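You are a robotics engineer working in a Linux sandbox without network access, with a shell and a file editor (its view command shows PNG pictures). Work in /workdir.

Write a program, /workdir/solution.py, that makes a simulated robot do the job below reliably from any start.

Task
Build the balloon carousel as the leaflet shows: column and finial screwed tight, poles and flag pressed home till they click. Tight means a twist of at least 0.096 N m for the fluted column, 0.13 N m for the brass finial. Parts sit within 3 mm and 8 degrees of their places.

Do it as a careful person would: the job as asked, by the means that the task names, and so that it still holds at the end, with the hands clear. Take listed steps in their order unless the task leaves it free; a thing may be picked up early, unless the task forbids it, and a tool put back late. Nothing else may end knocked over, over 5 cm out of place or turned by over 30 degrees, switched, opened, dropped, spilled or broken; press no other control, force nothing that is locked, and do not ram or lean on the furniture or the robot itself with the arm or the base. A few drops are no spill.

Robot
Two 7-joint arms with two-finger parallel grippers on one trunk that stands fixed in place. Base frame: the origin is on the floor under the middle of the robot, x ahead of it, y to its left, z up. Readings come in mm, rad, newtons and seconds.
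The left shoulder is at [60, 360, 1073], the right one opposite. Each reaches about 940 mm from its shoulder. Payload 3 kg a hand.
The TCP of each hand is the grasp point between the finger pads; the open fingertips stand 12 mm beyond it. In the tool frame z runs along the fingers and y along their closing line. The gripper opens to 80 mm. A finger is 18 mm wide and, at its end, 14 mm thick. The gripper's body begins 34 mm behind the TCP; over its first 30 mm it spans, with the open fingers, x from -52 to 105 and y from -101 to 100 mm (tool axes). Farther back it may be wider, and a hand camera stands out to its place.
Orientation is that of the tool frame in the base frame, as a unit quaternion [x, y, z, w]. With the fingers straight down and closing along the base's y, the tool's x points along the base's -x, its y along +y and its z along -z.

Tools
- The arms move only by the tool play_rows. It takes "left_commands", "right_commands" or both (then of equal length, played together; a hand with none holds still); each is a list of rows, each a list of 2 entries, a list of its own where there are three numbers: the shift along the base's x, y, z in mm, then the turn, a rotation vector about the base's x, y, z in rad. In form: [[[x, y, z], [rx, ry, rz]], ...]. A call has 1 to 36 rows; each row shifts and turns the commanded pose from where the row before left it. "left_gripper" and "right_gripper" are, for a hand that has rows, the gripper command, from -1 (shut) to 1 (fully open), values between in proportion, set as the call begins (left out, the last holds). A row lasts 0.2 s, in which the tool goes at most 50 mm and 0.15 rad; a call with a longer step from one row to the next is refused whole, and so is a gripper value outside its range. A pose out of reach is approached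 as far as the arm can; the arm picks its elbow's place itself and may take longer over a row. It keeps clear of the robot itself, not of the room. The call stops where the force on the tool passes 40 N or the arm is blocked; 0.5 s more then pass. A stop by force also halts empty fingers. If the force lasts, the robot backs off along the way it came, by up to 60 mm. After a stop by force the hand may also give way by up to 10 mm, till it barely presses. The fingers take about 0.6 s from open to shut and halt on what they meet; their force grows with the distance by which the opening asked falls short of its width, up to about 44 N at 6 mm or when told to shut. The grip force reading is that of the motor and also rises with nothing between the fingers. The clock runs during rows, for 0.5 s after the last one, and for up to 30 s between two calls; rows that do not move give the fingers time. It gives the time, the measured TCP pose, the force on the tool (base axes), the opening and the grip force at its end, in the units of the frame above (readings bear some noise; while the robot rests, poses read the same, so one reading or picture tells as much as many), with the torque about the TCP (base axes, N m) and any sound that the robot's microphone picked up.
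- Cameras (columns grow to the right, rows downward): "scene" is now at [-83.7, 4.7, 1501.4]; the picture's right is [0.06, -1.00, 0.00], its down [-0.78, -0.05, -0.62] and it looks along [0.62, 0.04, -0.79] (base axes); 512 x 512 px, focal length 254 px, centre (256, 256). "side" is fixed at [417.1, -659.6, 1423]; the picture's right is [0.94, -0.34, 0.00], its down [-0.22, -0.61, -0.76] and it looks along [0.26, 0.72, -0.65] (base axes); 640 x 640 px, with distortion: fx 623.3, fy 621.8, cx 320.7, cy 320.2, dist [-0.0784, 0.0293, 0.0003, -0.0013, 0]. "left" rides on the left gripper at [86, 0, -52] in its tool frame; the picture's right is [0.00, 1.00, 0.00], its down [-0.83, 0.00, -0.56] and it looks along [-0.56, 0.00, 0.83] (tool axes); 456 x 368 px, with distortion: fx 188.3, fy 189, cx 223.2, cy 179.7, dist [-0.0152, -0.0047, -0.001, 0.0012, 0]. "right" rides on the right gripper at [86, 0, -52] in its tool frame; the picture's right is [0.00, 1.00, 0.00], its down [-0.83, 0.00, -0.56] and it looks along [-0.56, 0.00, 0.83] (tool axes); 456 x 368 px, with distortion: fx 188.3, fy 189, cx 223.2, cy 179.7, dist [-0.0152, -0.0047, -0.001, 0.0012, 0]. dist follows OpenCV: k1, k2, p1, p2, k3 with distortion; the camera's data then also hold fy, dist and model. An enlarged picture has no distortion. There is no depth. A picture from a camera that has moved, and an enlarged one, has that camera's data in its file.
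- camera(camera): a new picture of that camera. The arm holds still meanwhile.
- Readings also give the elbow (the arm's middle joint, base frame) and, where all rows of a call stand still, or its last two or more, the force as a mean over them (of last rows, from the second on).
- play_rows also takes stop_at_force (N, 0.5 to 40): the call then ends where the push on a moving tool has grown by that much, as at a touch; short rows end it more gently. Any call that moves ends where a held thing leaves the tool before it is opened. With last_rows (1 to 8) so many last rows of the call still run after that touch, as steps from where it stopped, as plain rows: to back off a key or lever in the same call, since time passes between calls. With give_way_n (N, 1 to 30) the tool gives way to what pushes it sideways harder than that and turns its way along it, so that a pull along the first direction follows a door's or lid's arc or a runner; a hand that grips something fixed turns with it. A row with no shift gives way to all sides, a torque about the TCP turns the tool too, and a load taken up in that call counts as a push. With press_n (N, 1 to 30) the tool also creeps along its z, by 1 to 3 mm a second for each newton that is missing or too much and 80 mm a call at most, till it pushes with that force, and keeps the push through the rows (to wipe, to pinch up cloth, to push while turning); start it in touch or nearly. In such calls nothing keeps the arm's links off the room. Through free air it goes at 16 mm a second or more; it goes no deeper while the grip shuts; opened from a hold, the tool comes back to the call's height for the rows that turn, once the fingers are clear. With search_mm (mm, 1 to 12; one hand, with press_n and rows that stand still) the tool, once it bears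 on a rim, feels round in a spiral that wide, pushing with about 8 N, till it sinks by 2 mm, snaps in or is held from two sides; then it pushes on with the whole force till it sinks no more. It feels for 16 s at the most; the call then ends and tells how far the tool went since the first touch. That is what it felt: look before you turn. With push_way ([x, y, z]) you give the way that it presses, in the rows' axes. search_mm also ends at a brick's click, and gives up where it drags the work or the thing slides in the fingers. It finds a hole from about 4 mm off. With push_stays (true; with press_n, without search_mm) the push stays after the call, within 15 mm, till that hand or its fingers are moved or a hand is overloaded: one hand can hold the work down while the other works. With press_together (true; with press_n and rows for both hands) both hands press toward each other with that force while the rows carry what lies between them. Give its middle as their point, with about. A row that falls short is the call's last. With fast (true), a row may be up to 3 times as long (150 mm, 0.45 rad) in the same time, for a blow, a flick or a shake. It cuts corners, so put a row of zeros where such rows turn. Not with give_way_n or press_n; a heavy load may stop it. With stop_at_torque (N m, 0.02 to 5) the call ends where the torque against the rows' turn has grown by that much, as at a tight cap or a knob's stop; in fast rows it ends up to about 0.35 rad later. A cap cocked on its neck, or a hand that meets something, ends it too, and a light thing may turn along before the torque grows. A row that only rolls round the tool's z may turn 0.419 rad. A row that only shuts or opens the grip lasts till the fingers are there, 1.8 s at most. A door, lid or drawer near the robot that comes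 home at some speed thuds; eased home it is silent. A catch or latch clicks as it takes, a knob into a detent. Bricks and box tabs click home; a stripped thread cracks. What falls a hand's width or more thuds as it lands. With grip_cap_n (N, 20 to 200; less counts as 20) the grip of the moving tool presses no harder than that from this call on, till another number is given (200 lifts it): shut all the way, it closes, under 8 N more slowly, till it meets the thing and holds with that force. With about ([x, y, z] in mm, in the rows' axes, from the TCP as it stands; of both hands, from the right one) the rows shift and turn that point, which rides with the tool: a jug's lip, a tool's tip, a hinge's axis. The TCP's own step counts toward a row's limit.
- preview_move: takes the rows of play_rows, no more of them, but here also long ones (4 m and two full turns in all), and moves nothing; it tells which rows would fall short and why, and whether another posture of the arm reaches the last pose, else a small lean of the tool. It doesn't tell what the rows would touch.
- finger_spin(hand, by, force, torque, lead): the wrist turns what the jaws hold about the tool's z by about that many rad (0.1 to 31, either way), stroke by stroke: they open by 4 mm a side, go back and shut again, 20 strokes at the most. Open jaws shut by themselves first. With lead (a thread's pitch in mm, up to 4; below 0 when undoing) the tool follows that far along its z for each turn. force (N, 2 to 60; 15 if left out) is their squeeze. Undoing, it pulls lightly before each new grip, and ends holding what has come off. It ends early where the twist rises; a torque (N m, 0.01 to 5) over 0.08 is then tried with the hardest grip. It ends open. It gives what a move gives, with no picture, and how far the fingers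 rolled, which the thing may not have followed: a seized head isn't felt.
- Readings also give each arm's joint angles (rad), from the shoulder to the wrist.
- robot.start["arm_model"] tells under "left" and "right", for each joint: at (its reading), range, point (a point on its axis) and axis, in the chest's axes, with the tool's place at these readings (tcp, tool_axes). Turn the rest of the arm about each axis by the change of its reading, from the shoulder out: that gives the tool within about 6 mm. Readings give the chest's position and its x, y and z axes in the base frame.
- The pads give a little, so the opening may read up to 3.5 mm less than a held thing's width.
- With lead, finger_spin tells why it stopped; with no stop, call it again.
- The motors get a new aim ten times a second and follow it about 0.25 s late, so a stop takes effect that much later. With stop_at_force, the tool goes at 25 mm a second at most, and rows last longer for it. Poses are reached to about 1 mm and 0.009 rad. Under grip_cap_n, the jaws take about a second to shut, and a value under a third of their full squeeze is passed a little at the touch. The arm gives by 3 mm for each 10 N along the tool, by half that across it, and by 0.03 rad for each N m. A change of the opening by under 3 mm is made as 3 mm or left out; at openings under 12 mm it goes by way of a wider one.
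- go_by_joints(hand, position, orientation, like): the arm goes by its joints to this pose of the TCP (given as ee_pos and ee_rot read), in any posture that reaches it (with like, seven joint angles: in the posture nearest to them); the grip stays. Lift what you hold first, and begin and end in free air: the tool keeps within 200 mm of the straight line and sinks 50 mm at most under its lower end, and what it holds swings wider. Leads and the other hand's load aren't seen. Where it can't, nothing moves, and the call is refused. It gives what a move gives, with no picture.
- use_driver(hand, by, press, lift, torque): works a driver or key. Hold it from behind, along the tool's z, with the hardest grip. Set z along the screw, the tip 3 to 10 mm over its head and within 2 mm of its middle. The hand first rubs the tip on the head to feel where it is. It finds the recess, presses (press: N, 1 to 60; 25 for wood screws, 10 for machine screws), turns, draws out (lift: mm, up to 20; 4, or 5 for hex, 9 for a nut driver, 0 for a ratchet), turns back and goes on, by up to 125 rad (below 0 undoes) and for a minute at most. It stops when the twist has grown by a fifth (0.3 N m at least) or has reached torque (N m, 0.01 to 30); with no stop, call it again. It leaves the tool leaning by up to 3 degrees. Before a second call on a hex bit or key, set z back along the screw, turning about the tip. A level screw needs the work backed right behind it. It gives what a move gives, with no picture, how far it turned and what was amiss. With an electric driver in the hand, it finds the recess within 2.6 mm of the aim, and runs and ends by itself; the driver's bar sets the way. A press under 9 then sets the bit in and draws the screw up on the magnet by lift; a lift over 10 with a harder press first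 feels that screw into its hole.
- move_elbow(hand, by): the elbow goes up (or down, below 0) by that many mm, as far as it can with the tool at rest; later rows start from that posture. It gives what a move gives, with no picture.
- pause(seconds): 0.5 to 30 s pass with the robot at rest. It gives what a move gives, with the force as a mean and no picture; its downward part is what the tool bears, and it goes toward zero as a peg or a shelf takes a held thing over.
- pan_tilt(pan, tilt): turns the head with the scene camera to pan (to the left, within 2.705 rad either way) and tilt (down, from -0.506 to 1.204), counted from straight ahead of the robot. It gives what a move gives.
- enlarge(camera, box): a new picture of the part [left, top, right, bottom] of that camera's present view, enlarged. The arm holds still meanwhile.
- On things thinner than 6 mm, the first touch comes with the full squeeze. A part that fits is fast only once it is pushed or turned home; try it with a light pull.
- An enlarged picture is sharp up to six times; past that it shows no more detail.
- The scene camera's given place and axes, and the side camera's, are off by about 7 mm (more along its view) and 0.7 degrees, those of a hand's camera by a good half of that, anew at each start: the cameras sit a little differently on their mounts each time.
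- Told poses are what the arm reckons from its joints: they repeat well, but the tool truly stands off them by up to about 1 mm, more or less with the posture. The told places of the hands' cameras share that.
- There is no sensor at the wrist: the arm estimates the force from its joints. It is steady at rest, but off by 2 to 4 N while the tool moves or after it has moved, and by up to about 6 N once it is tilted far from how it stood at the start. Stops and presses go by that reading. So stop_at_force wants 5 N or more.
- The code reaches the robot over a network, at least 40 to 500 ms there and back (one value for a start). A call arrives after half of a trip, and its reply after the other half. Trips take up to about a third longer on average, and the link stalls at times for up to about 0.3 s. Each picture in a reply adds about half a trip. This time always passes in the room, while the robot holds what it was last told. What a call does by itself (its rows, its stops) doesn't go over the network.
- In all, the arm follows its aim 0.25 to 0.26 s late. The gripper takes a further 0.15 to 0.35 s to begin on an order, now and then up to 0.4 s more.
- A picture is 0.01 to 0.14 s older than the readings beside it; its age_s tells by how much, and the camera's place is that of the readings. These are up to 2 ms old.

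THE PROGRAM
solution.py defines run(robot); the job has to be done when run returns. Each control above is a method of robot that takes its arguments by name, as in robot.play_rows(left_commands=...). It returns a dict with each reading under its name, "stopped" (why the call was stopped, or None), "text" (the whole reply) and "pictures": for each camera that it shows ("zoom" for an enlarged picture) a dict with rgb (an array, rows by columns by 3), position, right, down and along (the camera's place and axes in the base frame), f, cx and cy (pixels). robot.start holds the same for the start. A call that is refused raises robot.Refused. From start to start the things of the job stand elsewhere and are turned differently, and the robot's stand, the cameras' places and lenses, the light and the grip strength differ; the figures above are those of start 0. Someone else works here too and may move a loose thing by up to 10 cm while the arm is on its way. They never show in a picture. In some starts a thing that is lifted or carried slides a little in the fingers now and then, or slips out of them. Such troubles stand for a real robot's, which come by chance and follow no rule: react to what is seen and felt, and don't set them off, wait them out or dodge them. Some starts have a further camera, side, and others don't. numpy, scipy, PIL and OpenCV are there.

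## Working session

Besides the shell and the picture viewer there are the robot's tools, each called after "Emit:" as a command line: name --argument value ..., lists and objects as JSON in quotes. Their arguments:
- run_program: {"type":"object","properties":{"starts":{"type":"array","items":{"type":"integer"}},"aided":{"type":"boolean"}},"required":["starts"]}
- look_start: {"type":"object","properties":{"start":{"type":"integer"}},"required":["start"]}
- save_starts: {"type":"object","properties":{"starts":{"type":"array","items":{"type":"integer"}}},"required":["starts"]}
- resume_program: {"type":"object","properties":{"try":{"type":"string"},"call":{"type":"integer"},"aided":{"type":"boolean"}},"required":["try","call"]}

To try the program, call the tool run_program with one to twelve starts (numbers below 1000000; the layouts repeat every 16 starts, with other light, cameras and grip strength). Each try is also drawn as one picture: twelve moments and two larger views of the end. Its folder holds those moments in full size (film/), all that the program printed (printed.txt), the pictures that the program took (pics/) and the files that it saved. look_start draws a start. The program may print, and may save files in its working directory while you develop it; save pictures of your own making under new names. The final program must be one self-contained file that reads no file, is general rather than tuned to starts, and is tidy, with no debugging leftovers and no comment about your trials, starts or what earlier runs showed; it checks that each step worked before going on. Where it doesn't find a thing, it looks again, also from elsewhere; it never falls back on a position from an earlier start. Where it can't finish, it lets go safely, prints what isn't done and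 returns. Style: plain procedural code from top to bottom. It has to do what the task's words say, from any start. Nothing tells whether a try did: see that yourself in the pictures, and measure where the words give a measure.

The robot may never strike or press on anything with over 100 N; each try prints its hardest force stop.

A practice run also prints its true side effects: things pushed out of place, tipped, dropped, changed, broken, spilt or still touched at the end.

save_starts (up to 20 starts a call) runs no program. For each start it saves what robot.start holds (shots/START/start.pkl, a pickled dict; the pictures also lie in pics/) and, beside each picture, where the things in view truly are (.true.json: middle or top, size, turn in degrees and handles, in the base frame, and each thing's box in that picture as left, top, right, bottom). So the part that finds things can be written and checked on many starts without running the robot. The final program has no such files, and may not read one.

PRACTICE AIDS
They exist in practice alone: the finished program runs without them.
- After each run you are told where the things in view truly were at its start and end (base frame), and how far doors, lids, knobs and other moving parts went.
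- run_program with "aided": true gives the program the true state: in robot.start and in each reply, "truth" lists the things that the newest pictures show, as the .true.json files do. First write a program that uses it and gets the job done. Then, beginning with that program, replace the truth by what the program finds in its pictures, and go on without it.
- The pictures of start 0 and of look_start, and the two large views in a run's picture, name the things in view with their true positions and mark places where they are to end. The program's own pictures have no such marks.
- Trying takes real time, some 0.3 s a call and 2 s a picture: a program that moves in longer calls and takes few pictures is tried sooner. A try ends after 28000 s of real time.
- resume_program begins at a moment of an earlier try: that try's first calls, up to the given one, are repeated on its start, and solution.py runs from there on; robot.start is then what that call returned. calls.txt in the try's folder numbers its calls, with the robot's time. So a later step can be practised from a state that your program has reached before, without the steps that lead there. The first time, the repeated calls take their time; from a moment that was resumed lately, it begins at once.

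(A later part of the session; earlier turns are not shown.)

```bash
cd /workdir && cat runs/012*/printed.txt | sed "s/'stops so far: 2, the hardest at 53 N'//" | cut -c1-250 | grep -v settle
```

```text
free
[-0.04, -0.04, -0.01] [-0.9, -0.3, -0.4] [-0.05, -0.04, -0.02] [-0.04, -0.04, -0.02]
[-0.01, 0.05, 0.0] [-0.8, -0.3, 0.4] [0.0, 0.08, -0.01] [0.01, 0.06, 0.01]
[-0.06, 0.04, -0.15] [-0.7, 0.5, 0.4] [-0.06, 0.05, -0.15] [-0.08, 0.05, -0.14]
[-0.12, 0.03, -0.23] [-1.0, 0.4, 0.5] [-0.11, 0.05, -0.23] [-0.12, 0.05, -0.23]
grip t 707.0 [698.9, -70.2, 905.5] [-0.176, 0.984, -0.002, 0.001] F [0.4, 0.4, -2.8] T [-0.19, 0.06, -0.1] op 23.4 37.3 []
[-0.17, 0.05, -0.06] [-2.0, 0.3, -3.4] 23.4 [699.1, -70.3, 905.5] 15.2 [('l base', 70.0), ('column', -69.0), ('finial', -52.0)] []
[-0.15, 0.12, 0.0] [-0.9, 0.7, -2.7] 23.4 [699.1, -70.4, 905.5] 10.1 [('l base', 70.0), ('column', -69.0), ('finial', -57.0)] []
[0.0, -0.07, 0.05] [-1.6, -0.3, -3.6] 23.4 [699.1, -70.4, 905.5] 5.0 [('l base', 70.0), ('column', -69.0), ('finial', -62.0)] []
[-0.01, -0.03, 0.07] [-1.4, -0.5, -3.7] 23.4 [699.1, -70.3, 905.5] 0.0 [('l base', 70.0), ('column', -69.0), ('finial', -67.0)] []
[-0.03, 0.01, 0.1] [-0.9, 0.1, -2.5] 23.4 [699.2, -70.1, 905.4] -5.2 [('l base', 68.0), ('column', -71.0), ('finial', -72.0)] []
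[0.06, -0.07, 0.02] [-1.9, -3.0, -2.3] 23.4 [698.1, -70.5, 905.2] -10.6 [('l base', 64.0), ('column', -75.0), ('finial', -77.0)] []
[0.06, -0.13, 0.13] [0.4, 1.1, -1.4] 23.4 [699.5, -69.3, 905.1] -15.5 [('l base', 60.0), ('column', -80.0), ('finial', -82.0)] []
[-0.09, 0.19, -0.02] [-1.4, -3.0, -3.4] 23.4 [697.9, -71.8, 905.6] -21.0 [('l base', 54.0), ('column', -85.0), ('finial', -88.0)] []
[0.13, -0.03, -0.11] [-3.4, 0.3, -2.7] 23.4 [698.5, -69.8, 905.5] -26.0 [('l base', 49.0), ('column', -90.0), ('finial', -93.0)] []
[0.07, -0.16, -0.06] [0.9, 0.2, -3.7] 23.4 [699.2, -69.7, 905.2] -31.2 [('l base', 44.0), ('column', -95.0), ('finial', -98.0)] []
[0.13, -0.05, -0.03] [-4.4, 0.3, -2.4] 23.4 [698.7, -69.9, 905.3] -36.5 [('l base', 39.0), ('column', -100.0), ('finial', -103.0)] []
[-0.09, 0.1, 0.02] [-0.3, -1.4, -5.0] 23.4 [698.5, -70.5, 905.1] -41.4 [('l base', 34.0), ('column', -105.0), ('finial', -108.0)] []
[-0.07, 0.01, 0.13] [-1.5, 2.1, -4.3] 23.4 [698.9, -69.7, 905.2] -46.4 [('l base', 30.0), ('column', -110.0), ('finial', -113.0)] []
[-0.01, 0.18, -0.03] [-0.4, -2.9, -4.9] 23.4 [698.1, -71.1, 905.2] -52.0 [('l base', 24.0), ('column', -115.0), ('finial', -119.0)] []
[0.06, -0.04, -0.11] [-2.8, 1.4, -5.4] 23.4 [699.3, -69.0, 905.4] -57.0 [('l base', 19.0), ('column', -120.0), ('finial', -124.0)] []
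[0.1, -0.08, -0.13] [2.0, -1.7, -6.0] 23.4 [699.2, -70.9, 905.4] -62.3 [('l base', 14.0), ('column', -125.0), ('finial', -129.0)] []
[0.21, 0.02, -0.07] [-3.3, -0.8, -3.8] 23.4 [698.0, -70.4, 905.4] -67.2 [('l base', 9.0), ('column', -130.0), ('finial', -134.0)] []
[0.17, -0.12, 0.06] [-1.0, 1.0, -4.1] 23.4 [698.9, -69.5, 904.9] -72.2 [('l base', 4.0), ('column', -135.0), ('finial', -139.0)] []
[0.01, 0.03, -0.01] [-4.0, -2.1, -4.3] 23.4 [698.4, -70.9, 905.1] -77.5 [('l base', -1.0), ('column', -140.0), ('finial', -144.0)] []
[-0.16, -0.09, 0.06] [1.1, -0.4, -4.5] 23.4 [699.1, -70.2, 905.2] -83.0 [('l base', -6.0), ('column', -146.0), ('finial', -150.0)] []
[-0.05, -0.05, 0.07] [-2.1, 0.3, -4.4] 23.4 [698.6, -70.2, 905.1] -87.9 [('l base', -11.0), ('column', -150.0), ('finial', -155.0)] []
[0.09, -0.01, 0.11] [-0.9, 0.3, -3.9] 23.4 [699.1, -69.7, 905.1] -93.0 [('l base', -15.0), ('column', -155.0), ('finial', -160.0)] []
[0.11, 0.15, 0.04] [-1.8, -2.0, -3.3] 23.4 [697.9, -70.5, 905.0] -98.2 [('l base', -20.0), ('column', -160.0), ('finial', -165.0)] []
[-0.07, -0.03, -0.08] [2.3, -0.7, -3.9] 23.4 [699.4, -70.1, 905.2] -103.6 [('l base', -26.0), ('column', -165.0), ('finial', -170.0)] []
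[0.07, -0.1, 0.08] [-2.4, 1.1, -3.4] 23.4 [698.7, -69.9, 905.1] -108.6 [('l base', -30.0), ('column', -170.0), ('finial', -175.0)] []
[0.05, 0.0, 0.0] [-1.1, -0.3, -3.1] 23.4 [699.1, -70.2, 905.1] -113.6 [('l base', -35.0), ('column', -174.0), ('finial', 180.0)] []
before lift t 767.4 [699.1, -70.2, 905.1] [0.837, 0.548, 0.0, -0.001] F [-1.1, -0.3, -2.8] T [0.05, -0.02, -0.03] op 23.4 37.6 []
time: 767.4
left_ee_pos: [699.1, -70.2, 905.1]
left_ee_rot: [0.837, 0.548, 0.0, -0.001]
left_force: [-1.1, -0.3, -2.8]
left_mean force: [-1.2, -0.31, -3.02]
left_ft_torque: [0.05, -0.02, -0.03]
left_opening: 23.4
left_grip_force: 37.6
left_joint angles: [0.4, 0.935, 0.319, 1.096, -0.281, 1.15, -1.274]
left_elbow: [327.0, 218.9, 1197.0]
right_ee_pos: [451.2, -419.3, 1030.2]
right_ee_rot: [-0.004, 1.0, -0.003, 0.001]
right_force: [-1.0, 0.7, -1.3]
right_mean force: [-1.01, 0.74, -1.27]
right_ft_torque: [-0.01, -0.1, -0.07]
right_opening: 45.1
right_grip_force: 0.0
right_joint angles: [-0.681, -0.476, 0.52, 2.606, 0.274, 0.972, -0.375]
right_elbow: [23.0, -276.9, 1387.1]
chest position: [-0.0, 0.0, 1073.0]
chest axes: [[1.0, 0.0, -0.0001], [0.0, 1.0, 0.0], [0.0001, 0.0, 1.0]]
head pan, tilt: [-0.106, 0.654]
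stops so far: 2, the hardest at 53 N
lift t 769.7 [699.3, -70.2, 926.5] [0.838, 0.546, -0.001, -0.001] F [0.0, -0.8, -13.9] T [0.02, 0.14, -0.17] op 23.4 37.3 []
lift t 772.1 [698.8, -70.0, 921.8] [0.838, 0.546, -0.001, -0.001] F [-1.1, -1.0, -13.0] T [-0.02, -0.02, 0.05] op 23.4 38.1 []
lift t 775.4 [638.8, -50.8, 921.3] [0.838, 0.546, -0.001, -0.001] F [-2.2, -0.5, -13.9] T [0.0, -0.17, -0.2] op 23.4 37.4 []
STOP stopped in row 10 (left hand): the force on the tool changed by as much as was asked; the commanded pose now lies on the row's line, as far along as the tool got
down t 778.2 [639.5, -51.0, 905.2] [0.838, 0.546, 0.0, -0.001] F [-1.3, 0.2, -11.2] T [-0.08, -0.1, -0.11] op 23.1 37.9 [, "stopped in row 10 (left hand): the force on the tool changed by as much as was asked; the commanded pose now lies on the row's
free t 782.7 [638.5, -49.8, 984.2] [0.838, 0.546, 0.0, -0.001] F [-0.7, -0.6, 1.4] T [0.0, 0.05, -0.12] op 45.1 0.1 []
```

```bash
cd /workdir; ls -la . dev runs shots/0 shots/0/pics; cat dev/lib0.py; cat dev/cal1.py
```

```text
.:
total 36
drwxr-xr-x  7 agent agent 4096 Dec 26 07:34 .
drwxr-xr-x 22 root  root  4096 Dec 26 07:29 ..
drwxr-xr-x  2 agent agent 4096 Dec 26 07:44 dev
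drwxr-xr-x  2 agent agent 4096 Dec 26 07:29 pics
drwxr-xr-x 13 agent agent 4096 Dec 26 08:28 runs
drwxr-xr-x 18 agent agent 4096 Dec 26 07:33 shots
-rw-r--r--  1 agent agent 5585 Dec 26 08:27 solution.py
drwxr-xr-x  3 agent agent 4096 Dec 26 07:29 start0

dev:
total 20
drwxr-xr-x 2 agent agent 4096 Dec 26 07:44 .
drwxr-xr-x 7 agent agent 4096 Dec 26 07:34 ..
-rw-r--r-- 1 agent agent 2692 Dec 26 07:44 cal1.py
-rw-r--r-- 1 agent agent 4011 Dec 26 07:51 lib0.py
-rw-r--r-- 1 agent agent  676 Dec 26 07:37 mont.py

runs:
total 52
drwxr-xr-x 13 agent agent 4096 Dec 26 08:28 .
drwxr-xr-x  7 agent agent 4096 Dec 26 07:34 ..
drwxr-xr-x  4 agent agent 4096 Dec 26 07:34 002_start0
drwxr-xr-x  4 agent agent 4096 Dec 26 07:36 003_start0
drwxr-xr-x  4 agent agent 4096 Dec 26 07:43 004_start0
drwxr-xr-x  4 agent agent 4096 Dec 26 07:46 005_start10
drwxr-xr-x  4 agent agent 4096 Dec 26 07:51 006_start10
drwxr-xr-x  4 agent agent 4096 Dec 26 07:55 007_start10
drwxr-xr-x  4 agent agent 4096 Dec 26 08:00 008_start10
drwxr-xr-x  4 agent agent 4096 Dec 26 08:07 009_start10
drwxr-xr-x  4 agent agent 4096 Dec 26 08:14 010_start10
drwxr-xr-x  4 agent agent 4096 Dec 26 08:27 011_start10
drwxr-xr-x  4 agent agent 4096 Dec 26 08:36 012_start10

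shots/0:
total 2972
drwxr-xr-x  3 agent agent    4096 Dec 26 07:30 .
drwxr-xr-x 18 agent agent    4096 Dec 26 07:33 ..
drwxr-xr-x  2 agent agent    4096 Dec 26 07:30 pics
-rw-r--r--  1 agent agent 3027470 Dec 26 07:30 start.pkl

shots/0/pics:
total 1332
drwxr-xr-x 2 agent agent   4096 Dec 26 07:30 .
drwxr-xr-x 3 agent agent   4096 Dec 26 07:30 ..
-rw-r--r-- 1 agent agent    273 Jan  1  1970 000_left.json
-rw-r--r-- 1 agent agent 210284 Jan  1  1970 000_left.png
-rw-r--r-- 1 agent agent   2604 Jan  1  1970 000_left.true.json
-rw-r--r-- 1 agent agent    275 Jan  1  1970 000_right.json
-rw-r--r-- 1 agent agent 204145 Jan  1  1970 000_right.png
-rw-r--r-- 1 agent agent   2623 Jan  1  1970 000_right.true.json
-rw-r--r-- 1 agent agent    194 Jan  1  1970 000_scene.json
-rw-r--r-- 1 agent agent 381619 Jan  1  1970 000_scene.png
-rw-r--r-- 1 agent agent   2537 Jan  1  1970 000_scene.true.json
-rw-r--r-- 1 agent agent    271 Jan  1  1970 000_side.json
-rw-r--r-- 1 agent agent 518977 Jan  1  1970 000_side.png
-rw-r--r-- 1 agent agent   2624 Jan  1  1970 000_side.true.json
import numpy as np, cv2, json
from PIL import Image
from scipy.spatial.transform import Rotation as Rot
DOWN = Rot.from_quat([0,1,0,0])
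S={}
def note(r):
    S['r']=r
    return r
def pose(h):
    r=S['r']; return np.array(r[h+'_ee_pos'],float), Rot.from_quat(r[h+'_ee_rot'])
def orient(yaw=0,pitch=0):
    return Rot.from_euler('z',yaw,degrees=True)*Rot.from_euler('y',-pitch,degrees=True)*DOWN
def move(robot,h,p,R=None,step=40,**kw):
    p0,R0=pose(h)
    if R is None: R=R0
    d=np.array(p,float)-p0; w=(R*R0.inv()).as_rotvec()
    n=int(max(1,np.ceil(np.linalg.norm(d)/step),np.ceil(np.linalg.norm(w)/0.14)))
    rows=[[list(d/n),list(w/n)]]*n
    for i in range(0,n,36):
        r=note(robot.play_rows(**{h+'_commands':rows[i:i+36]},**kw))
    if r['stopped']: print('STOP',r['stopped'])
    return r
def cam(robot,h):
    return robot.camera(camera=h)['pictures'][h]
def project(c,P):
    d=np.atleast_2d(P)-c['position']
    x=d@c['right']/(d@c['along']); y=d@c['down']/(d@c['along'])
    if 'dist' in c:
        k1,k2,p1,p2,k3=c['dist']; r2=x*x+y*y; g=1+k1*r2+k2*r2*r2+k3*r2**3
        x,y=x*g+2*p1*x*y+p2*(r2+2*x*x), y*g+p1*(r2+2*y*y)+2*p2*x*y
    return np.stack([c['cx']+c['f']*x,c['cy']+c.get('fy',c['f'])*y],-1)
def zoom(robot,h,c,P,half,name=None):
    u,v=project(c,P)[0]
    H,W=c['rgb'].shape[:2]
    hv=half*H/W
    u=np.clip(u,half,W-half); v=np.clip(v,hv,H-hv)
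    z=robot.enlarge(camera=h,box=[int(u-half),int(v-hv),int(u+half),int(v+hv)])['pictures']['zoom']
    if name: Image.fromarray(z['rgb']).save(name+'.png')
    return z
def look(robot,h,P,dist,yaw,pitch):
    R=orient(yaw,pitch)
    al=R.apply([-0.5613,0,0.8276]); c=np.array(P)-al*dist
    p=c-R.apply([86,0,-52])
    print('look',p.round())
    move(robot,h,p,R)
    return cam(robot,h)
import pickle
LOG=[]
def keep(name,z,h=None):
    r=S['r']
    LOG.append(dict(name=name,pic=z,hand=h,read={k:v for k,v in r.items() if k not in('pictures','text')}))
def dump():
    pickle.dump(LOG,open('log.pkl','wb'))
def nominal(h):
    p,R=pose(h)
    return dict(position=p+R.apply([86,0,-52]),right=R.apply([0,1,0]),down=R.apply([-0.8276,0,-0.5613]),along=R.apply([-0.5613,0,0.8276]),f=188.3,fy=189,cx=223.2,cy=179.7,dist=[-0.0152,-0.0047,-0.001,0.0012,0],rgb=np.zeros((368,456,3)))
def aim(robot,h,P,dist,yaw,pitch,roll=0):
    R=orient(yaw,pitch)*Rot.from_euler('x',roll,degrees=True)
    al=R.apply([-0.5613,0,0.8276]); c=np.array(P)-al*dist
    p=c-R.apply([86,0,-52])
    r=move(robot,h,p,R)
    q,Q=pose(h)
    print('aim',p.round(1),(q-p).round(1),(Q*R.inv()).as_rotvec().round(4),r[h+'_joint angles'],r[h+'_force'],r[h+'_ft_torque'])
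def snap(robot,h,P,size,name):
    c=nominal(h)
    half=max(38,size/2*188/np.linalg.norm(np.array(P)-c['position']))
    z=zoom(robot,h,c,P,half,name); keep(name,z,h); return z
def truth(robot,name):
    out=[]
    for t in S.get('truth',[]):
        if t['name']==name: out.append(t)
    return out
def show(r,h,tag=''):
    extra=[l for l in r['text'].split('\n') if not l.startswith(('left_','right_','chest','head','time','left joints','right joints'))]
    print(tag,'t',r['time'],r[h+'_ee_pos'],r[h+'_ee_rot'],'F',r[h+'_force'],'T',r[h+'_ft_torque'],'op',r[h+'_opening'],r[h+'_grip_force'],extra)
ZERO=[[0,0,0],[0,0,0]]
def grip(robot,h,mm,**kw):
    r=note(robot.play_rows(**{h+'_commands':[ZERO],h+'_gripper':float(np.clip(mm/40-1,-1,1))},**kw)); return r
def settle(robot,h,p,R,n=3):
    for i in range(n):
        move(robot,h,p,R)
        q,Q=pose(h)
        e=q-p; w=(Q*R.inv()).as_rotvec()
        print('  settle',e.round(1),w.round(4))
        if np.linalg.norm(e)<0.3 and np.linalg.norm(w)<0.003: break
def tr(r,names):
    for t in r.get('truth',[]):
        if t['name'] in names: print('   ',t['name'],t['centre'],t['yaw'],t['tilt'],t['foot_top_z'])
def yaws(robot,h,names=('fluted column','carousel base','brass finial')):
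    r=robot.camera(camera=h)
    return {t['name'][-6:]:(t['yaw'],t['centre']) for t in r['truth'] if t['name'] in names and t['centre'][2]>740}
import pickle,numpy as np,cv2,sys
from scipy.spatial.transform import Rotation as Rot
from scipy.optimize import least_squares
from scipy import ndimage as ni
L=pickle.load(open(sys.argv[1]+'/log.pkl','rb'))
def camR(c):
    U,_,V=np.linalg.svd(np.stack([c['right'],c['down'],c['along']],1)); return U@V
def proj(c,P,dx):
    R=camR(c); t=c['position']+R@dx[:3]; R=R@Rot.from_rotvec(dx[3:6]).as_matrix()
    q=(P-t)@R
    return q[...,:2]/q[...,2:]*c['f']+[c['cx']-.5,c['cy']-.5]
def rings(b,Rr=45):
    a=b[3]+np.arange(4)*np.pi/2+np.pi/4
    return np.stack([b[0]+Rr*np.cos(a),b[1]+Rr*np.sin(a),np.full(4,b[2])],1)
th=np.linspace(0,2*np.pi,48,endpoint=False)
U=np.stack([np.cos(th),np.sin(th),0*th],1)
b0=np.array([713,-12,762,np.radians(-6)])
obs=[]
for e in L:
    if not e['name'].startswith('cal'): continue
    c=e['pic']; im=cv2.GaussianBlur(c['rgb'].astype(np.float32),(0,0),0.8)
    Y=im[...,1]-im[...,2]
    m=ni.binary_fill_holes(ni.binary_closing(Y>30,iterations=2)); lab,n=ni.label(m)
    cs=np.array(ni.center_of_mass(m,lab,range(1,n+1)))[:,::-1]; ar=ni.sum(m,lab,range(1,n+1))
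    cs=cs[ar>150]
    for k,P in enumerate(rings(b0)):
        u=proj(c,P,np.zeros(6)); j=np.argmin(np.linalg.norm(cs-u,axis=1))
        off=cs[j]-u
        pts=[]
        rr=np.linspace(5.5,9.5,81)
        g=proj(c,P+U[:,None]*rr[None,:,None],np.zeros(6))+off
        v=ni.map_coordinates(Y,[g[...,1],g[...,0]],order=1)
        dv=-np.gradient(ni.gaussian_filter1d(v,3,axis=1),axis=1)
        i=dv.argmax(1); p=g[np.arange(48),i]
        for it in range(3):
            el=cv2.fitEllipse(p.astype(np.float32))
            q=(p-el[0])@np.array([[np.cos(np.radians(el[2])),-np.sin(np.radians(el[2]))],[np.sin(np.radians(el[2])),np.cos(np.radians(el[2]))]])/(np.array(el[1])/2)
            res=(np.linalg.norm(q,axis=1)-1)*np.mean(el[1])/2
            p=p[np.abs(res)<max(0.4,2*res.std())]
        obs.append((e,k,np.array(el[0]),np.median(rr[i])))
print('ring r',np.median([o[3] for o in obs]))
def ctr(c,P,dx):
    return np.array(cv2.fitEllipse(proj(c,P+7.5*U,dx).astype(np.float32))[0])-proj(c,P,dx)
for h in ('left','right'):
    O=[o for o in obs if o[0]['hand']==h]
    cor=[ctr(o[0]['pic'],rings(b0)[o[1]],np.zeros(6)) for o in O]
    def f(x):
        return np.concatenate([(proj(o[0]['pic'],rings(x[6:10],x[10])[o[1]],x[:6])+cc-o[2])*240/o[0]['pic']['f'] for o,cc in zip(O,cor)])
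    s=least_squares(f,np.r_[np.zeros(6),b0,45],x_scale=[1,1,1,.005,.005,.005,1,1,1,.01,1],loss='soft_l1',f_scale=.3)
    print(h,s.x[:3].round(2),np.degrees(s.x[3:6]).round(2),s.x[6:9].round(2),np.degrees(s.x[9]).round(2),s.x[10].round(2),'rms mm',s.fun.std().round(3))
    print(s.fun.reshape(-1,8).round(2))
```

```bash
cd /workdir; cat /tmp/tr.py; python3 /tmp/tr.py | head -150; cat shots/0/pics/*scene*.true.json | head -c 3000
```

```text
import json,glob,pickle
for s in range(16):
    th={}
    for f in sorted(glob.glob(f'shots/{s}/pics/*.true.json')):
        for t in json.load(open(f))['things']:
            th[(t['name'],tuple(t['centre']))]=t
    print('---',s,[f.split('_')[-1][:-10] for f in sorted(glob.glob(f'shots/{s}/pics/*.true.json'))])
    for k in sorted(th):
        t=th[k]
        print('  ',t['name'],t['centre'],t['size'],t['yaw'],t['tilt'],t['foot_top_z'], {a:b for a,b in t.items() if a not in('name','centre','size','yaw','tilt','foot_top_z','box')})
d=pickle.load(open('shots/0/start.pkl','rb'))
for k,v in d.items():
    if k!='pictures': print(k,v)
print({k:(v if k!='rgb' else v.shape) for k,v in d['pictures']['left'].items()})
--- 0 ['left', 'right', 'scene', 'side']
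   brass finial [834.0, -14.0, 734.0] [25.0, 25.0, 29.0] 165.0 0 [720.0, 749.0] {}
   brass pole [665.0, -178.0, 788.0] [13.0, 13.0, 122.0] -90.0 0 [727.0, 849.0] {}
   brass pole [725.0, -178.0, 788.0] [13.0, 13.0, 122.0] -90.0 0 [727.0, 849.0] {}
   brass pole [785.0, -178.0, 788.0] [13.0, 13.0, 122.0] -90.0 0 [727.0, 849.0] {}
   brass pole [845.0, -178.0, 788.0] [13.0, 13.0, 122.0] -90.0 0 [727.0, 849.0] {}
   carousel base [713.0, -12.0, 747.0] [136.0, 136.0, 54.0] -6.0 0 [720.0, 774.0] {}
   carousel parts board [755.0, -210.0, 738.0] [120.0, 230.0, 36.0] -90.0 0 [720.0, 756.0] {}
   fluted column [853.0, 217.0, 803.0] [24.0, 24.0, 139.0] -90.0 0 [734.0, 873.0] {}
   little balloon [621.0, -124.0, 745.0] [31.0, 31.0, 50.0] 26.0 0 [720.0, 770.0] {}
   little balloon [665.0, -334.0, 745.0] [31.0, 31.0, 50.0] 12.0 0 [720.0, 770.0] {}
   little balloon [729.0, -295.0, 745.0] [31.0, 31.0, 50.0] -24.0 0 [720.0, 770.0] {}
   little balloon [895.0, -148.0, 745.0] [31.0, 31.0, 50.0] 0.0 0 [720.0, 770.0] {}
   little flag [810.0, 392.0, 726.0] [27.0, 14.0, 36.0] 93.0 102 [713.0, 740.0] {}
   straw hat brim [700.0, -480.0, 729.0] [160.0, 160.0, 18.0] -78.0 0 [720.0, 738.0] {}
   striped canopy [676.0, 195.0, 739.0] [120.0, 120.0, 38.0] 123.0 0 [720.0, 758.0] {}
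--- 1 ['left', 'right', 'scene', 'side']
   brass finial [689.0, 103.0, 734.0] [25.0, 25.0, 29.0] -54.0 0 [720.0, 749.0] {}
   brass pole [620.0, -163.0, 788.0] [13.0, 13.0, 122.0] -90.0 0 [727.0, 849.0] {}
   brass pole [680.0, -163.0, 788.0] [13.0, 13.0, 122.0] -90.0 0 [727.0, 849.0] {}
   brass pole [740.0, -162.0, 788.0] [13.0, 13.0, 122.0] -90.0 0 [727.0, 849.0] {}
   brass pole [800.0, -162.0, 788.0] [13.0, 13.0, 122.0] -90.0 0 [727.0, 849.0] {}
   carousel base [808.0, 82.0, 747.0] [136.0, 136.0, 54.0] -2.0 0 [720.0, 774.0] {}
   carousel parts board [710.0, -194.0, 738.0] [120.0, 230.0, 36.0] -90.0 0 [720.0, 756.0] {}
   fluted column [800.0, 215.0, 803.0] [24.0, 24.0, 139.0] -90.0 0 [734.0, 873.0] {}
   hat band [795.0, -430.0, 726.0] [58.0, 58.0, 13.0] -90.0 0 [720.0, 733.0] {}
   little balloon [537.0, -3.0, 745.0] [31.0, 31.0, 50.0] 125.0 0 [720.0, 770.0] {}
   little balloon [636.0, -94.0, 745.0] [31.0, 31.0, 50.0] -64.0 0 [720.0, 770.0] {}
   little balloon [837.0, -305.0, 745.0] [31.0, 31.0, 50.0] 149.0 0 [720.0, 770.0] {}
   little balloon [863.0, -84.0, 745.0] [31.0, 31.0, 50.0] -3.0 0 [720.0, 770.0] {}
   little flag [849.0, 270.0, 726.0] [27.0, 14.0, 36.0] -120.0 102 [713.0, 740.0] {}
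   peg board [800.0, 270.0, 732.0] [170.0, 60.0, 25.0] -90.0 0 [720.0, 745.0] {}
   striped canopy [687.0, 260.0, 739.0] [120.0, 120.0, 38.0] 2.0 0 [720.0, 758.0] {}
--- 2 ['left', 'right', 'scene', 'side']
   brass finial [793.0, 425.0, 734.0] [25.0, 25.0, 29.0] 109.0 0 [720.0, 749.0] {}
   brass pole [623.0, -196.0, 788.0] [13.0, 13.0, 122.0] -90.0 0 [727.0, 849.0] {}
   brass pole [683.0, -196.0, 788.0] [13.0, 13.0, 122.0] -90.0 0 [727.0, 849.0] {}
   brass pole [743.0, -196.0, 788.0] [13.0, 13.0, 122.0] -90.0 0 [727.0, 849.0] {}
   brass pole [803.0, -197.0, 788.0] [13.0, 13.0, 122.0] -90.0 0 [727.0, 849.0] {}
   carousel base [678.0, 9.0, 747.0] [136.0, 136.0, 54.0] 118.0 0 [720.0, 774.0] {}
   carousel parts board [712.0, -228.0, 738.0] [120.0, 230.0, 36.0] -90.0 0 [720.0, 756.0] {}
   fluted column [824.0, 231.0, 803.0] [24.0, 24.0, 139.0] -83.0 0 [734.0, 873.0] {}
   hat band [795.0, -430.0, 726.0] [58.0, 58.0, 13.0] -90.0 0 [720.0, 733.0] {}
   little balloon [536.0, -207.0, 745.0] [31.0, 31.0, 50.0] 134.0 0 [720.0, 770.0] {}
   little balloon [679.0, -248.0, 763.0] [31.0, 31.0, 50.0] 145.0 0 [738.0, 788.0] {}
   little balloon [815.0, -121.0, 745.0] [31.0, 31.0, 50.0] 113.0 0 [720.0, 770.0] {}
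   little balloon [844.0, -50.0, 745.0] [31.0, 31.0, 50.0] 89.0 0 [720.0, 770.0] {}
   little flag [717.0, 398.0, 726.0] [27.0, 14.0, 36.0] -82.0 102 [713.0, 740.0] {}
   straw hat brim [650.0, -480.0, 729.0] [160.0, 160.0, 18.0] -78.0 0 [720.0, 738.0] {}
   striped canopy [656.0, 197.0, 739.0] [120.0, 120.0, 38.0] 65.0 0 [720.0, 758.0] {}
--- 3 ['left', 'right', 'scene', 'side']
   brass finial [859.0, 237.0, 734.0] [25.0, 25.0, 29.0] -145.0 0 [720.0, 749.0] {}
   brass pole [615.0, -128.0, 788.0] [13.0, 13.0, 122.0] -90.0 0 [727.0, 849.0] {}
   brass pole [675.0, -128.0, 788.0] [13.0, 13.0, 122.0] -90.0 0 [727.0, 849.0] {}
   brass pole [735.0, -128.0, 788.0] [13.0, 13.0, 122.0] -90.0 0 [727.0, 849.0] {}
   brass pole [795.0, -128.0, 788.0] [13.0, 13.0, 122.0] -90.0 0 [727.0, 849.0] {}
   carousel base [751.0, 111.0, 747.0] [136.0, 136.0, 54.0] 179.0 0 [720.0, 774.0] {}
   carousel parts board [705.0, -160.0, 738.0] [120.0, 230.0, 36.0] -90.0 0 [720.0, 756.0] {}
   fluted column [794.0, 279.0, 803.0] [24.0, 24.0, 139.0] -79.0 0 [734.0, 873.0] {}
   hat band [795.0, -380.0, 726.0] [58.0, 58.0, 13.0] -90.0 0 [720.0, 733.0] {}
   little balloon [624.0, -252.0, 745.0] [31.0, 31.0, 50.0] 59.0 0 [720.0, 770.0] {}
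   little balloon [713.0, -77.0, 745.0] [31.0, 31.0, 50.0] -9.0 0 [720.0, 770.0] {}
   little balloon [758.0, -21.0, 745.0] [31.0, 31.0, 50.0] 63.0 0 [720.0, 770.0] {}
   little balloon [861.0, -41.0, 745.0] [31.0, 31.0, 50.0] 84.0 0 [720.0, 770.0] {}
   little flag [849.0, 319.0, 725.0] [27.0, 14.0, 36.0] -118.0 92 [714.0, 735.0] {}
   peg board [783.0, 333.0, 732.0] [170.0, 60.0, 25.0] -79.0 0 [720.0, 745.0] {}
   striped canopy [635.0, 349.0, 739.0] [120.0, 120.0, 38.0] -131.0 0 [720.0, 758.0] {}
--- 4 ['left', 'right', 'scene', 'side']
   brass finial [620.0, 79.0, 734.0] [25.0, 25.0, 29.0] -136.0 0 [720.0, 749.0] {}
   brass pole [577.0, -194.0, 788.0] [13.0, 13.0, 122.0] -82.0 0 [727.0, 849.0] {}
   brass pole [636.0, -186.0, 788.0] [13.0, 13.0, 122.0] -82.0 0 [727.0, 849.0] {}
   brass pole [696.0, -177.0, 788.0] [13.0, 13.0, 122.0] -82.0 0 [727.0, 849.0] {}
   brass pole [755.0, -168.0, 788.0] [13.0, 13.0, 122.0] -82.0 0 [727.0, 849.0] {}
   carousel base [762.0, 10.0, 747.0] [136.0, 136.0, 54.0] -138.0 0 [720.0, 774.0] {}
   carousel parts board [670.0, -213.0, 738.0] [120.0, 230.0, 36.0] -82.0 0 [720.0, 756.0] {}
   fluted column [769.0, 180.0, 803.0] [24.0, 24.0, 139.0] -74.0 0 [734.0, 873.0] {}
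   little balloon [551.0, -266.0, 745.0] [31.0, 31.0, 50.0] -125.0 0 [720.0, 770.0] {}
   little balloon [589.0, -8.0, 745.0] [31.0, 31.0, 50.0] 131.0 0 [720.0, 770.0] {}
   little balloon [730.0, -332.0, 745.0] [31.0, 31.0, 50.0] 32.0 0 [720.0, 770.0] {}
   little balloon [818.0, -128.0, 745.0] [31.0, 31.0, 50.0] 12.0 0 [720.0, 770.0] {}
   little flag [872.0, 340.0, 726.0] [27.0, 14.0, 36.0] 102.0 102 [713.0, 740.0] {}
   peg board [755.0, 233.0, 732.0] [170.0, 60.0, 25.0] -74.0 0 [720.0, 745.0] {}
   straw hat brim [650.0, -480.0, 729.0] [160.0, 160.0, 18.0] -78.0 0 [720.0, 738.0] {}
   striped canopy [620.0, 260.0, 739.0] [120.0, 120.0, 38.0] -93.0 0 [720.0, 758.0] {}
--- 5 ['left', 'right', 'scene', 'side']
   brass finial [805.0, 156.0, 734.0] [25.0, 25.0, 29.0] -117.0 0 [720.0, 749.0] {}
   brass pole [623.0, -170.0, 788.0] [13.0, 13.0, 122.0] -91.0 0 [727.0, 849.0] {}
   brass pole [683.0, -171.0, 788.0] [13.0, 13.0, 122.0] -91.0 0 [727.0, 849.0] {}
   brass pole [743.0, -172.0, 788.0] [13.0, 13.0, 122.0] -91.0 0 [727.0, 849.0] {}
   brass pole [803.0, -173.0, 788.0] [13.0, 13.0, 122.0] -91.0 0 [727.0, 849.0] {}
   carousel base [720.0, -30.0, 747.0] [136.0, 136.0, 54.0] -89.0 0 [720.0, 774.0] {}
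   carousel parts board [713.0, -204.0, 738.0] [120.0, 230.0, 36.0] -91.0 0 [720.0, 756.0] {}
   fluted column [801.0, 221.0, 803.0] [24.0, 24.0, 139.0] -85.0 0 [734.0, 873.0] {}
   hat band [795.0, -430.0, 726.0] [58.0, 58.0, 13.0] -90.0 0 [720.0, 733.0] {}
   little balloon [544.0, -261.0, 745.0] [31.0, 31.0, 50.0] 129.0 0 [720.0, 770.0] {}
   little balloon [544.0, -144.0, 745.0] [31.0, 31.0, 50.0] 177.0 0 [720.0, 770.0] {}
   little balloon [622.0, -320.0, 745.0] [31.0, 31.0, 50.0] -166.0 0 [720.0, 770.0] {}
   little balloon [854.0, -220.0, 732.0] [31.0, 31.0, 50.0] -86.0 77 [707.0, 757.0] {}
   little flag [883.0, 276.0, 726.0] [27.0, 14.0, 36.0] 82.0 102 [713.0, 740.0] {}
   straw hat brim [650.0, -480.0, 729.0] [160.0, 160.0, 18.0] -78.0 0 [720.0, 738.0] {}
   striped canopy [658.0, 207.0, 739.0] [120.0, 120.0, 38.0] 14.0 0 [720.0, 758.0] {}
--- 6 ['left', 'right', 'scene', 'side']
   brass finial [568.0, 240.0, 734.0] [25.0, 25.0, 29.0] -88.0 0 [720.0, 749.0] {}
   brass pole [639.0, -222.0, 788.0] [13.0, 13.0, 122.0] -81.0 0 [727.0, 849.0] {}
   brass pole [698.0, -212.0, 788.0] [13.0, 13.0, 122.0] -81.0 0 [727.0, 849.0] {}
   brass pole [757.0, -203.0, 788.0] [13.0, 13.0, 122.0] -81.0 0 [727.0, 849.0] {}
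   brass pole [816.0, -193.0, 788.0] [13.0, 13.0, 122.0] -81.0 0 [727.0, 849.0] {}
   carousel base [650.0, 38.0, 747.0] [136.0, 136.0, 54.0] 84.0 0 [720.0, 774.0] {}
   carousel parts board [733.0, -239.0, 738.0] [120.0, 230.0, 36.0] -81.0 0 [720.0, 756.0] {}
   fluted column [825.0, 133.0, 803.0] [24.0, 24.0, 139.0] -91.0 0 [734.0, 873.0] {}
   little balloon [611.0, -308.0, 745.0] [31.0, 31.0, 50.0] 87.0 0 [720.0, 770.0] {}
   little balloon [620.0, -75.0, 745.0] [31.0, 31.0, 50.0] 144.0 0 [720.0, 770.0] {}
   little balloon [711.0, -122.0, 745.0] [31.0, 31.0, 50.0] -28.0 0 [720.0, 770.0] {}
   little balloon [789.0, -157.0, 745.0] [31.0, 31.0, 50.0] 80.0 0 [720.0, 770.0] {}
   little flag [795.0, 279.0, 725.0] [27.0, 14.0, 36.0] -77.0 92 [714.0, 735.0] {}
   peg board [826.0, 188.0, 732.0] [170.0, 60.0, 25.0] -91.0 0 [720.0, 745.0] {}
   straw hat brim [650.0, -480.0, 729.0] [160.0, 160.0, 18.0] -78.0 0 [720.0, 738.0] {}
   striped canopy [699.0, 271.0, 739.0] [120.0, 120.0, 38.0] 91.0 0 [720.0, 758.0] {}
--- 7 ['left', 'right', 'scene', 'side']
   brass finial [703.0, 400.0, 734.0] [25.0, 25.0, 29.0] 134.0 0 [720.0, 749.0] {}
   brass pole [637.0, -161.0, 788.0] [13.0, 13.0, 122.0] -94.0 0 [727.0, 849.0] {}
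   brass pole [697.0, -165.0, 788.0] [13.0, 13.0, 122.0] -94.0 0 [727.0, 849.0] {}
   brass pole [757.0, -169.0, 788.0] [13.0, 13.0, 122.0] -94.0 0 [727.0, 849.0] {}
   brass pole [817.0, -172.0, 788.0] [13.0, 13.0, 122.0] -94.0 0 [727.0, 849.0] {}
   carousel base [670.0, -9.0, 747.0] [136.0, 136.0, 54.0] 127.0 0 [720.0, 774.0] {}
   carousel parts board [725.0, -199.0, 738.0] [120.0, 230.0, 36.0] -94.0 0 [720.0, 756.0] {}
   fluted column [794.0, 205.0, 803.0] [24.0, 24.0, 139.0] -78.0 0 [734.0, 873.0] {}
   little balloon [540.0, -175.0, 745.0] [31.0, 31.0, 50.0] 9.0 0 [720.0, 770.0] {}
   little balloon [567.0, -269.0, 745.0] [31.0, 31.0, 50.0] 70.0 0 [720.0, 770.0] {}
   little balloon [720.0, -297.0, 745.0] [31.0, 31.0, 50.0] 84.0 0 [720.0, 770.0] {}
   little balloon [842.0, -122.0, 745.0] [31.0, 31.0, 50.0] 142.0 0 [720.0, 770.0] {}
   little flag [689.0, 311.0, 725.0] [27.0, 14.0, 36.0] 87.0 92 [714.0, 735.0] {}
   peg board [782.0, 259.0, 732.0] [170.0, 60.0, 25.0] -78.0 0 [720.0, 745.0] {}
   straw hat brim [650.0, -480.0, 729.0] [160.0, 160.0, 18.0] -78.0 0 [720.0, 738.0] {}
   striped canopy [636.0, 177.0, 739.0] [120.0, 120.0, 38.0] -16.0 0 [720.0, 758.0] {}
--- 8 ['left', 'right', 'scene', 'side']
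   brass finial [763.0, 363.0, 736.0] [25.0, 25.0, 29.0] 16.0 43 [715.0, 758.0] {}
   brass pole [599.0, -229.0, 788.0] [13.0, 13.0, 122.0] -89.0 0 [727.0, 849.0] {}
   brass pole [659.0, -227.0, 788.0] [13.0, 13.0, 122.0] -89.0 0 [727.0, 849.0] {}
   brass pole [719.0, -226.0, 788.0] [13.0, 13.0, 122.0] -89.0 0 [727.0, 849.0] {}
   brass pole [779.0, -225.0, 788.0] [13.0, 13.0, 122.0] -89.0 0 [727.0, 849.0] {}
   carousel base [745.0, -24.0, 747.0] [136.0, 136.0, 54.0] 37.0 0 [720.0, 774.0] {}
   fluted column [777.0, 205.0, 803.0] [24.0, 24.0, 139.0] -84.0 0 [734.0, 873.0] {}
   hat block [720.0, -730.0, 749.0] [124.0, 124.0, 58.0] -90.0 0 [720.0, 778.0] {}
   little balloon [577.0, -367.0, 745.0] [31.0, 31.0, 50.0] -93.0 0 [720.0, 770.0] {}
   little balloon [660.0, -384.0, 745.0] [31.0, 31.0, 50.0] 26.0 0 [720.0, 770.0] {}
   little balloon [679.0, -156.0, 745.0] [31.0, 31.0, 50.0] 140.0 0 [720.0, 770.0] {}
   little balloon [774.0, -158.0, 745.0] [31.0, 31.0, 50.0] -134.0 0 [720.0, 770.0] {}
   little flag [724.0, 188.0, 725.0] [27.0, 14.0, 36.0] 133.0 92 [714.0, 735.0] {}
   peg board [771.0, 260.0, 732.0] [170.0, 60.0, 25.0] -84.0 0 [720.0, 745.0] {}
{"time_s": 0.0, "things": [{"name": "carousel base", "centre": [713.0, -12.0, 747.0], "size": [136.0, 136.0, 54.0], "yaw": -6.0, "tilt": 0, "foot_top_z": [720.0, 774.0], "box": [254, 206, 286, 235]}, {"name": "little balloon", "centre": [729.0, -295.0, 745.0], "size": [31.0, 31.0, 50.0], "yaw": -24.0, "tilt": 0, "foot_top_z": [720.0, 770.0], "box": [334, 214, 341, 225]}, {"name": "little balloon", "centre": [895.0, -148.0, 745.0], "size": [31.0, 31.0, 50.0], "yaw": 0.0, "tilt": 0, "foot_top_z": [720.0, 770.0], "box": [297, 188, 304, 199]}, {"name": "little balloon", "centre": [621.0, -124.0, 745.0], "size": [31.0, 31.0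, 50.0], "yaw": 26.0, "tilt": 0, "foot_top_z": [720.0, 770.0], "box": [294, 231, 302, 242]}, {"name": "little balloon", "centre": [665.0, -334.0, 745.0], "size": [31.0, 31.0, 50.0], "yaw": 12.0, "tilt": 0, "foot_top_z": [720.0, 770.0], "box": [345, 226, 353, 237]}, {"name": "striped canopy", "centre": [676.0, 195.0, 739.0], "size": [120.0, 120.0, 38.0], "yaw": 123.0, "tilt": 0, "foot_top_z": [720.0, 758.0], "box": [206, 215, 235, 237]}, {"name": "fluted column", "centre": [853.0, 217.0, 803.0], "size": [24.0, 24.0, 139.0], "yaw": -90.0, "tilt": 0, "foot_top_z": [734.0, 873.0], "box": [217, 171, 224, 199]}, {"name": "brass pole", "centre": [665.0, -178.0, 788.0], "size": [13.0, 13.0, 122.0], "yaw": -90.0, "tilt": 0, "foot_top_z": [727.0, 849.0], "box": [308, 210, 315, 232]}, {"name": "brass pole", "centre": [725.0, -178.0, 788.0], "size": [13.0, 13.0, 122.0], "yaw": -90.0, "tilt": 0, "foot_top_z": [727.0, 849.0], "box": [307, 200, 314, 221]}, {"name": "brass pole", "centre": [785.0, -178.0, 788.0], "size": [13.0, 13.0, 122.0], "yaw": -90.0, "tilt": 0, "foot_top_z": [727.0, 849.0], "box": [307, 190, 313, 212]}, {"name": "brass pole", "centre": [845.0, -178.0, 788.0], "size": [13.0, 13.0, 122.0], "yaw": -90.0, "tilt": 0, "foot_top_z": [727.0, 849.0]}, {"name": "brass finial", "centre": [834.0, -14.0, 734.0], "size": [25.0, 25.0, 29.0], "yaw": 165.0, "tilt": 0, "foot_top_z": [720.0, 749.0]}, {"name": "little flag", "centre": [810.0, 392.0, 726.0], "size": [27.0, 14.0, 36.0], "yaw": 93.0, "tilt": 102, "foot_top_z": [713.0, 740.0]}, {"name": "carousel parts board", "centre": [755.0, -210.0, 738.0], "size": [120.0, 230.0, 36.0], "yaw": -90.0, "tilt": 0, "foot_top_z": [720.0, 756.0], "box": [300, 198, 333, 239]}, {"name": "straw hat brim", "centre": [700.0, -480.0, 729.0], "size":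 [160.0, 160.0, 18.0], "yaw": -78.0, "tilt": 0, "foot_top_z": [720.0, 738.0], "box": [361, 217, 401, 246]}]}Traceback (most recent call last):
  File "/tmp/tr.py", line 13, in <module>
    if k!='pictures': print(k,v)
                      ~~~~~^^^^^
BrokenPipeError: [Errno 32] Broken pipe
```

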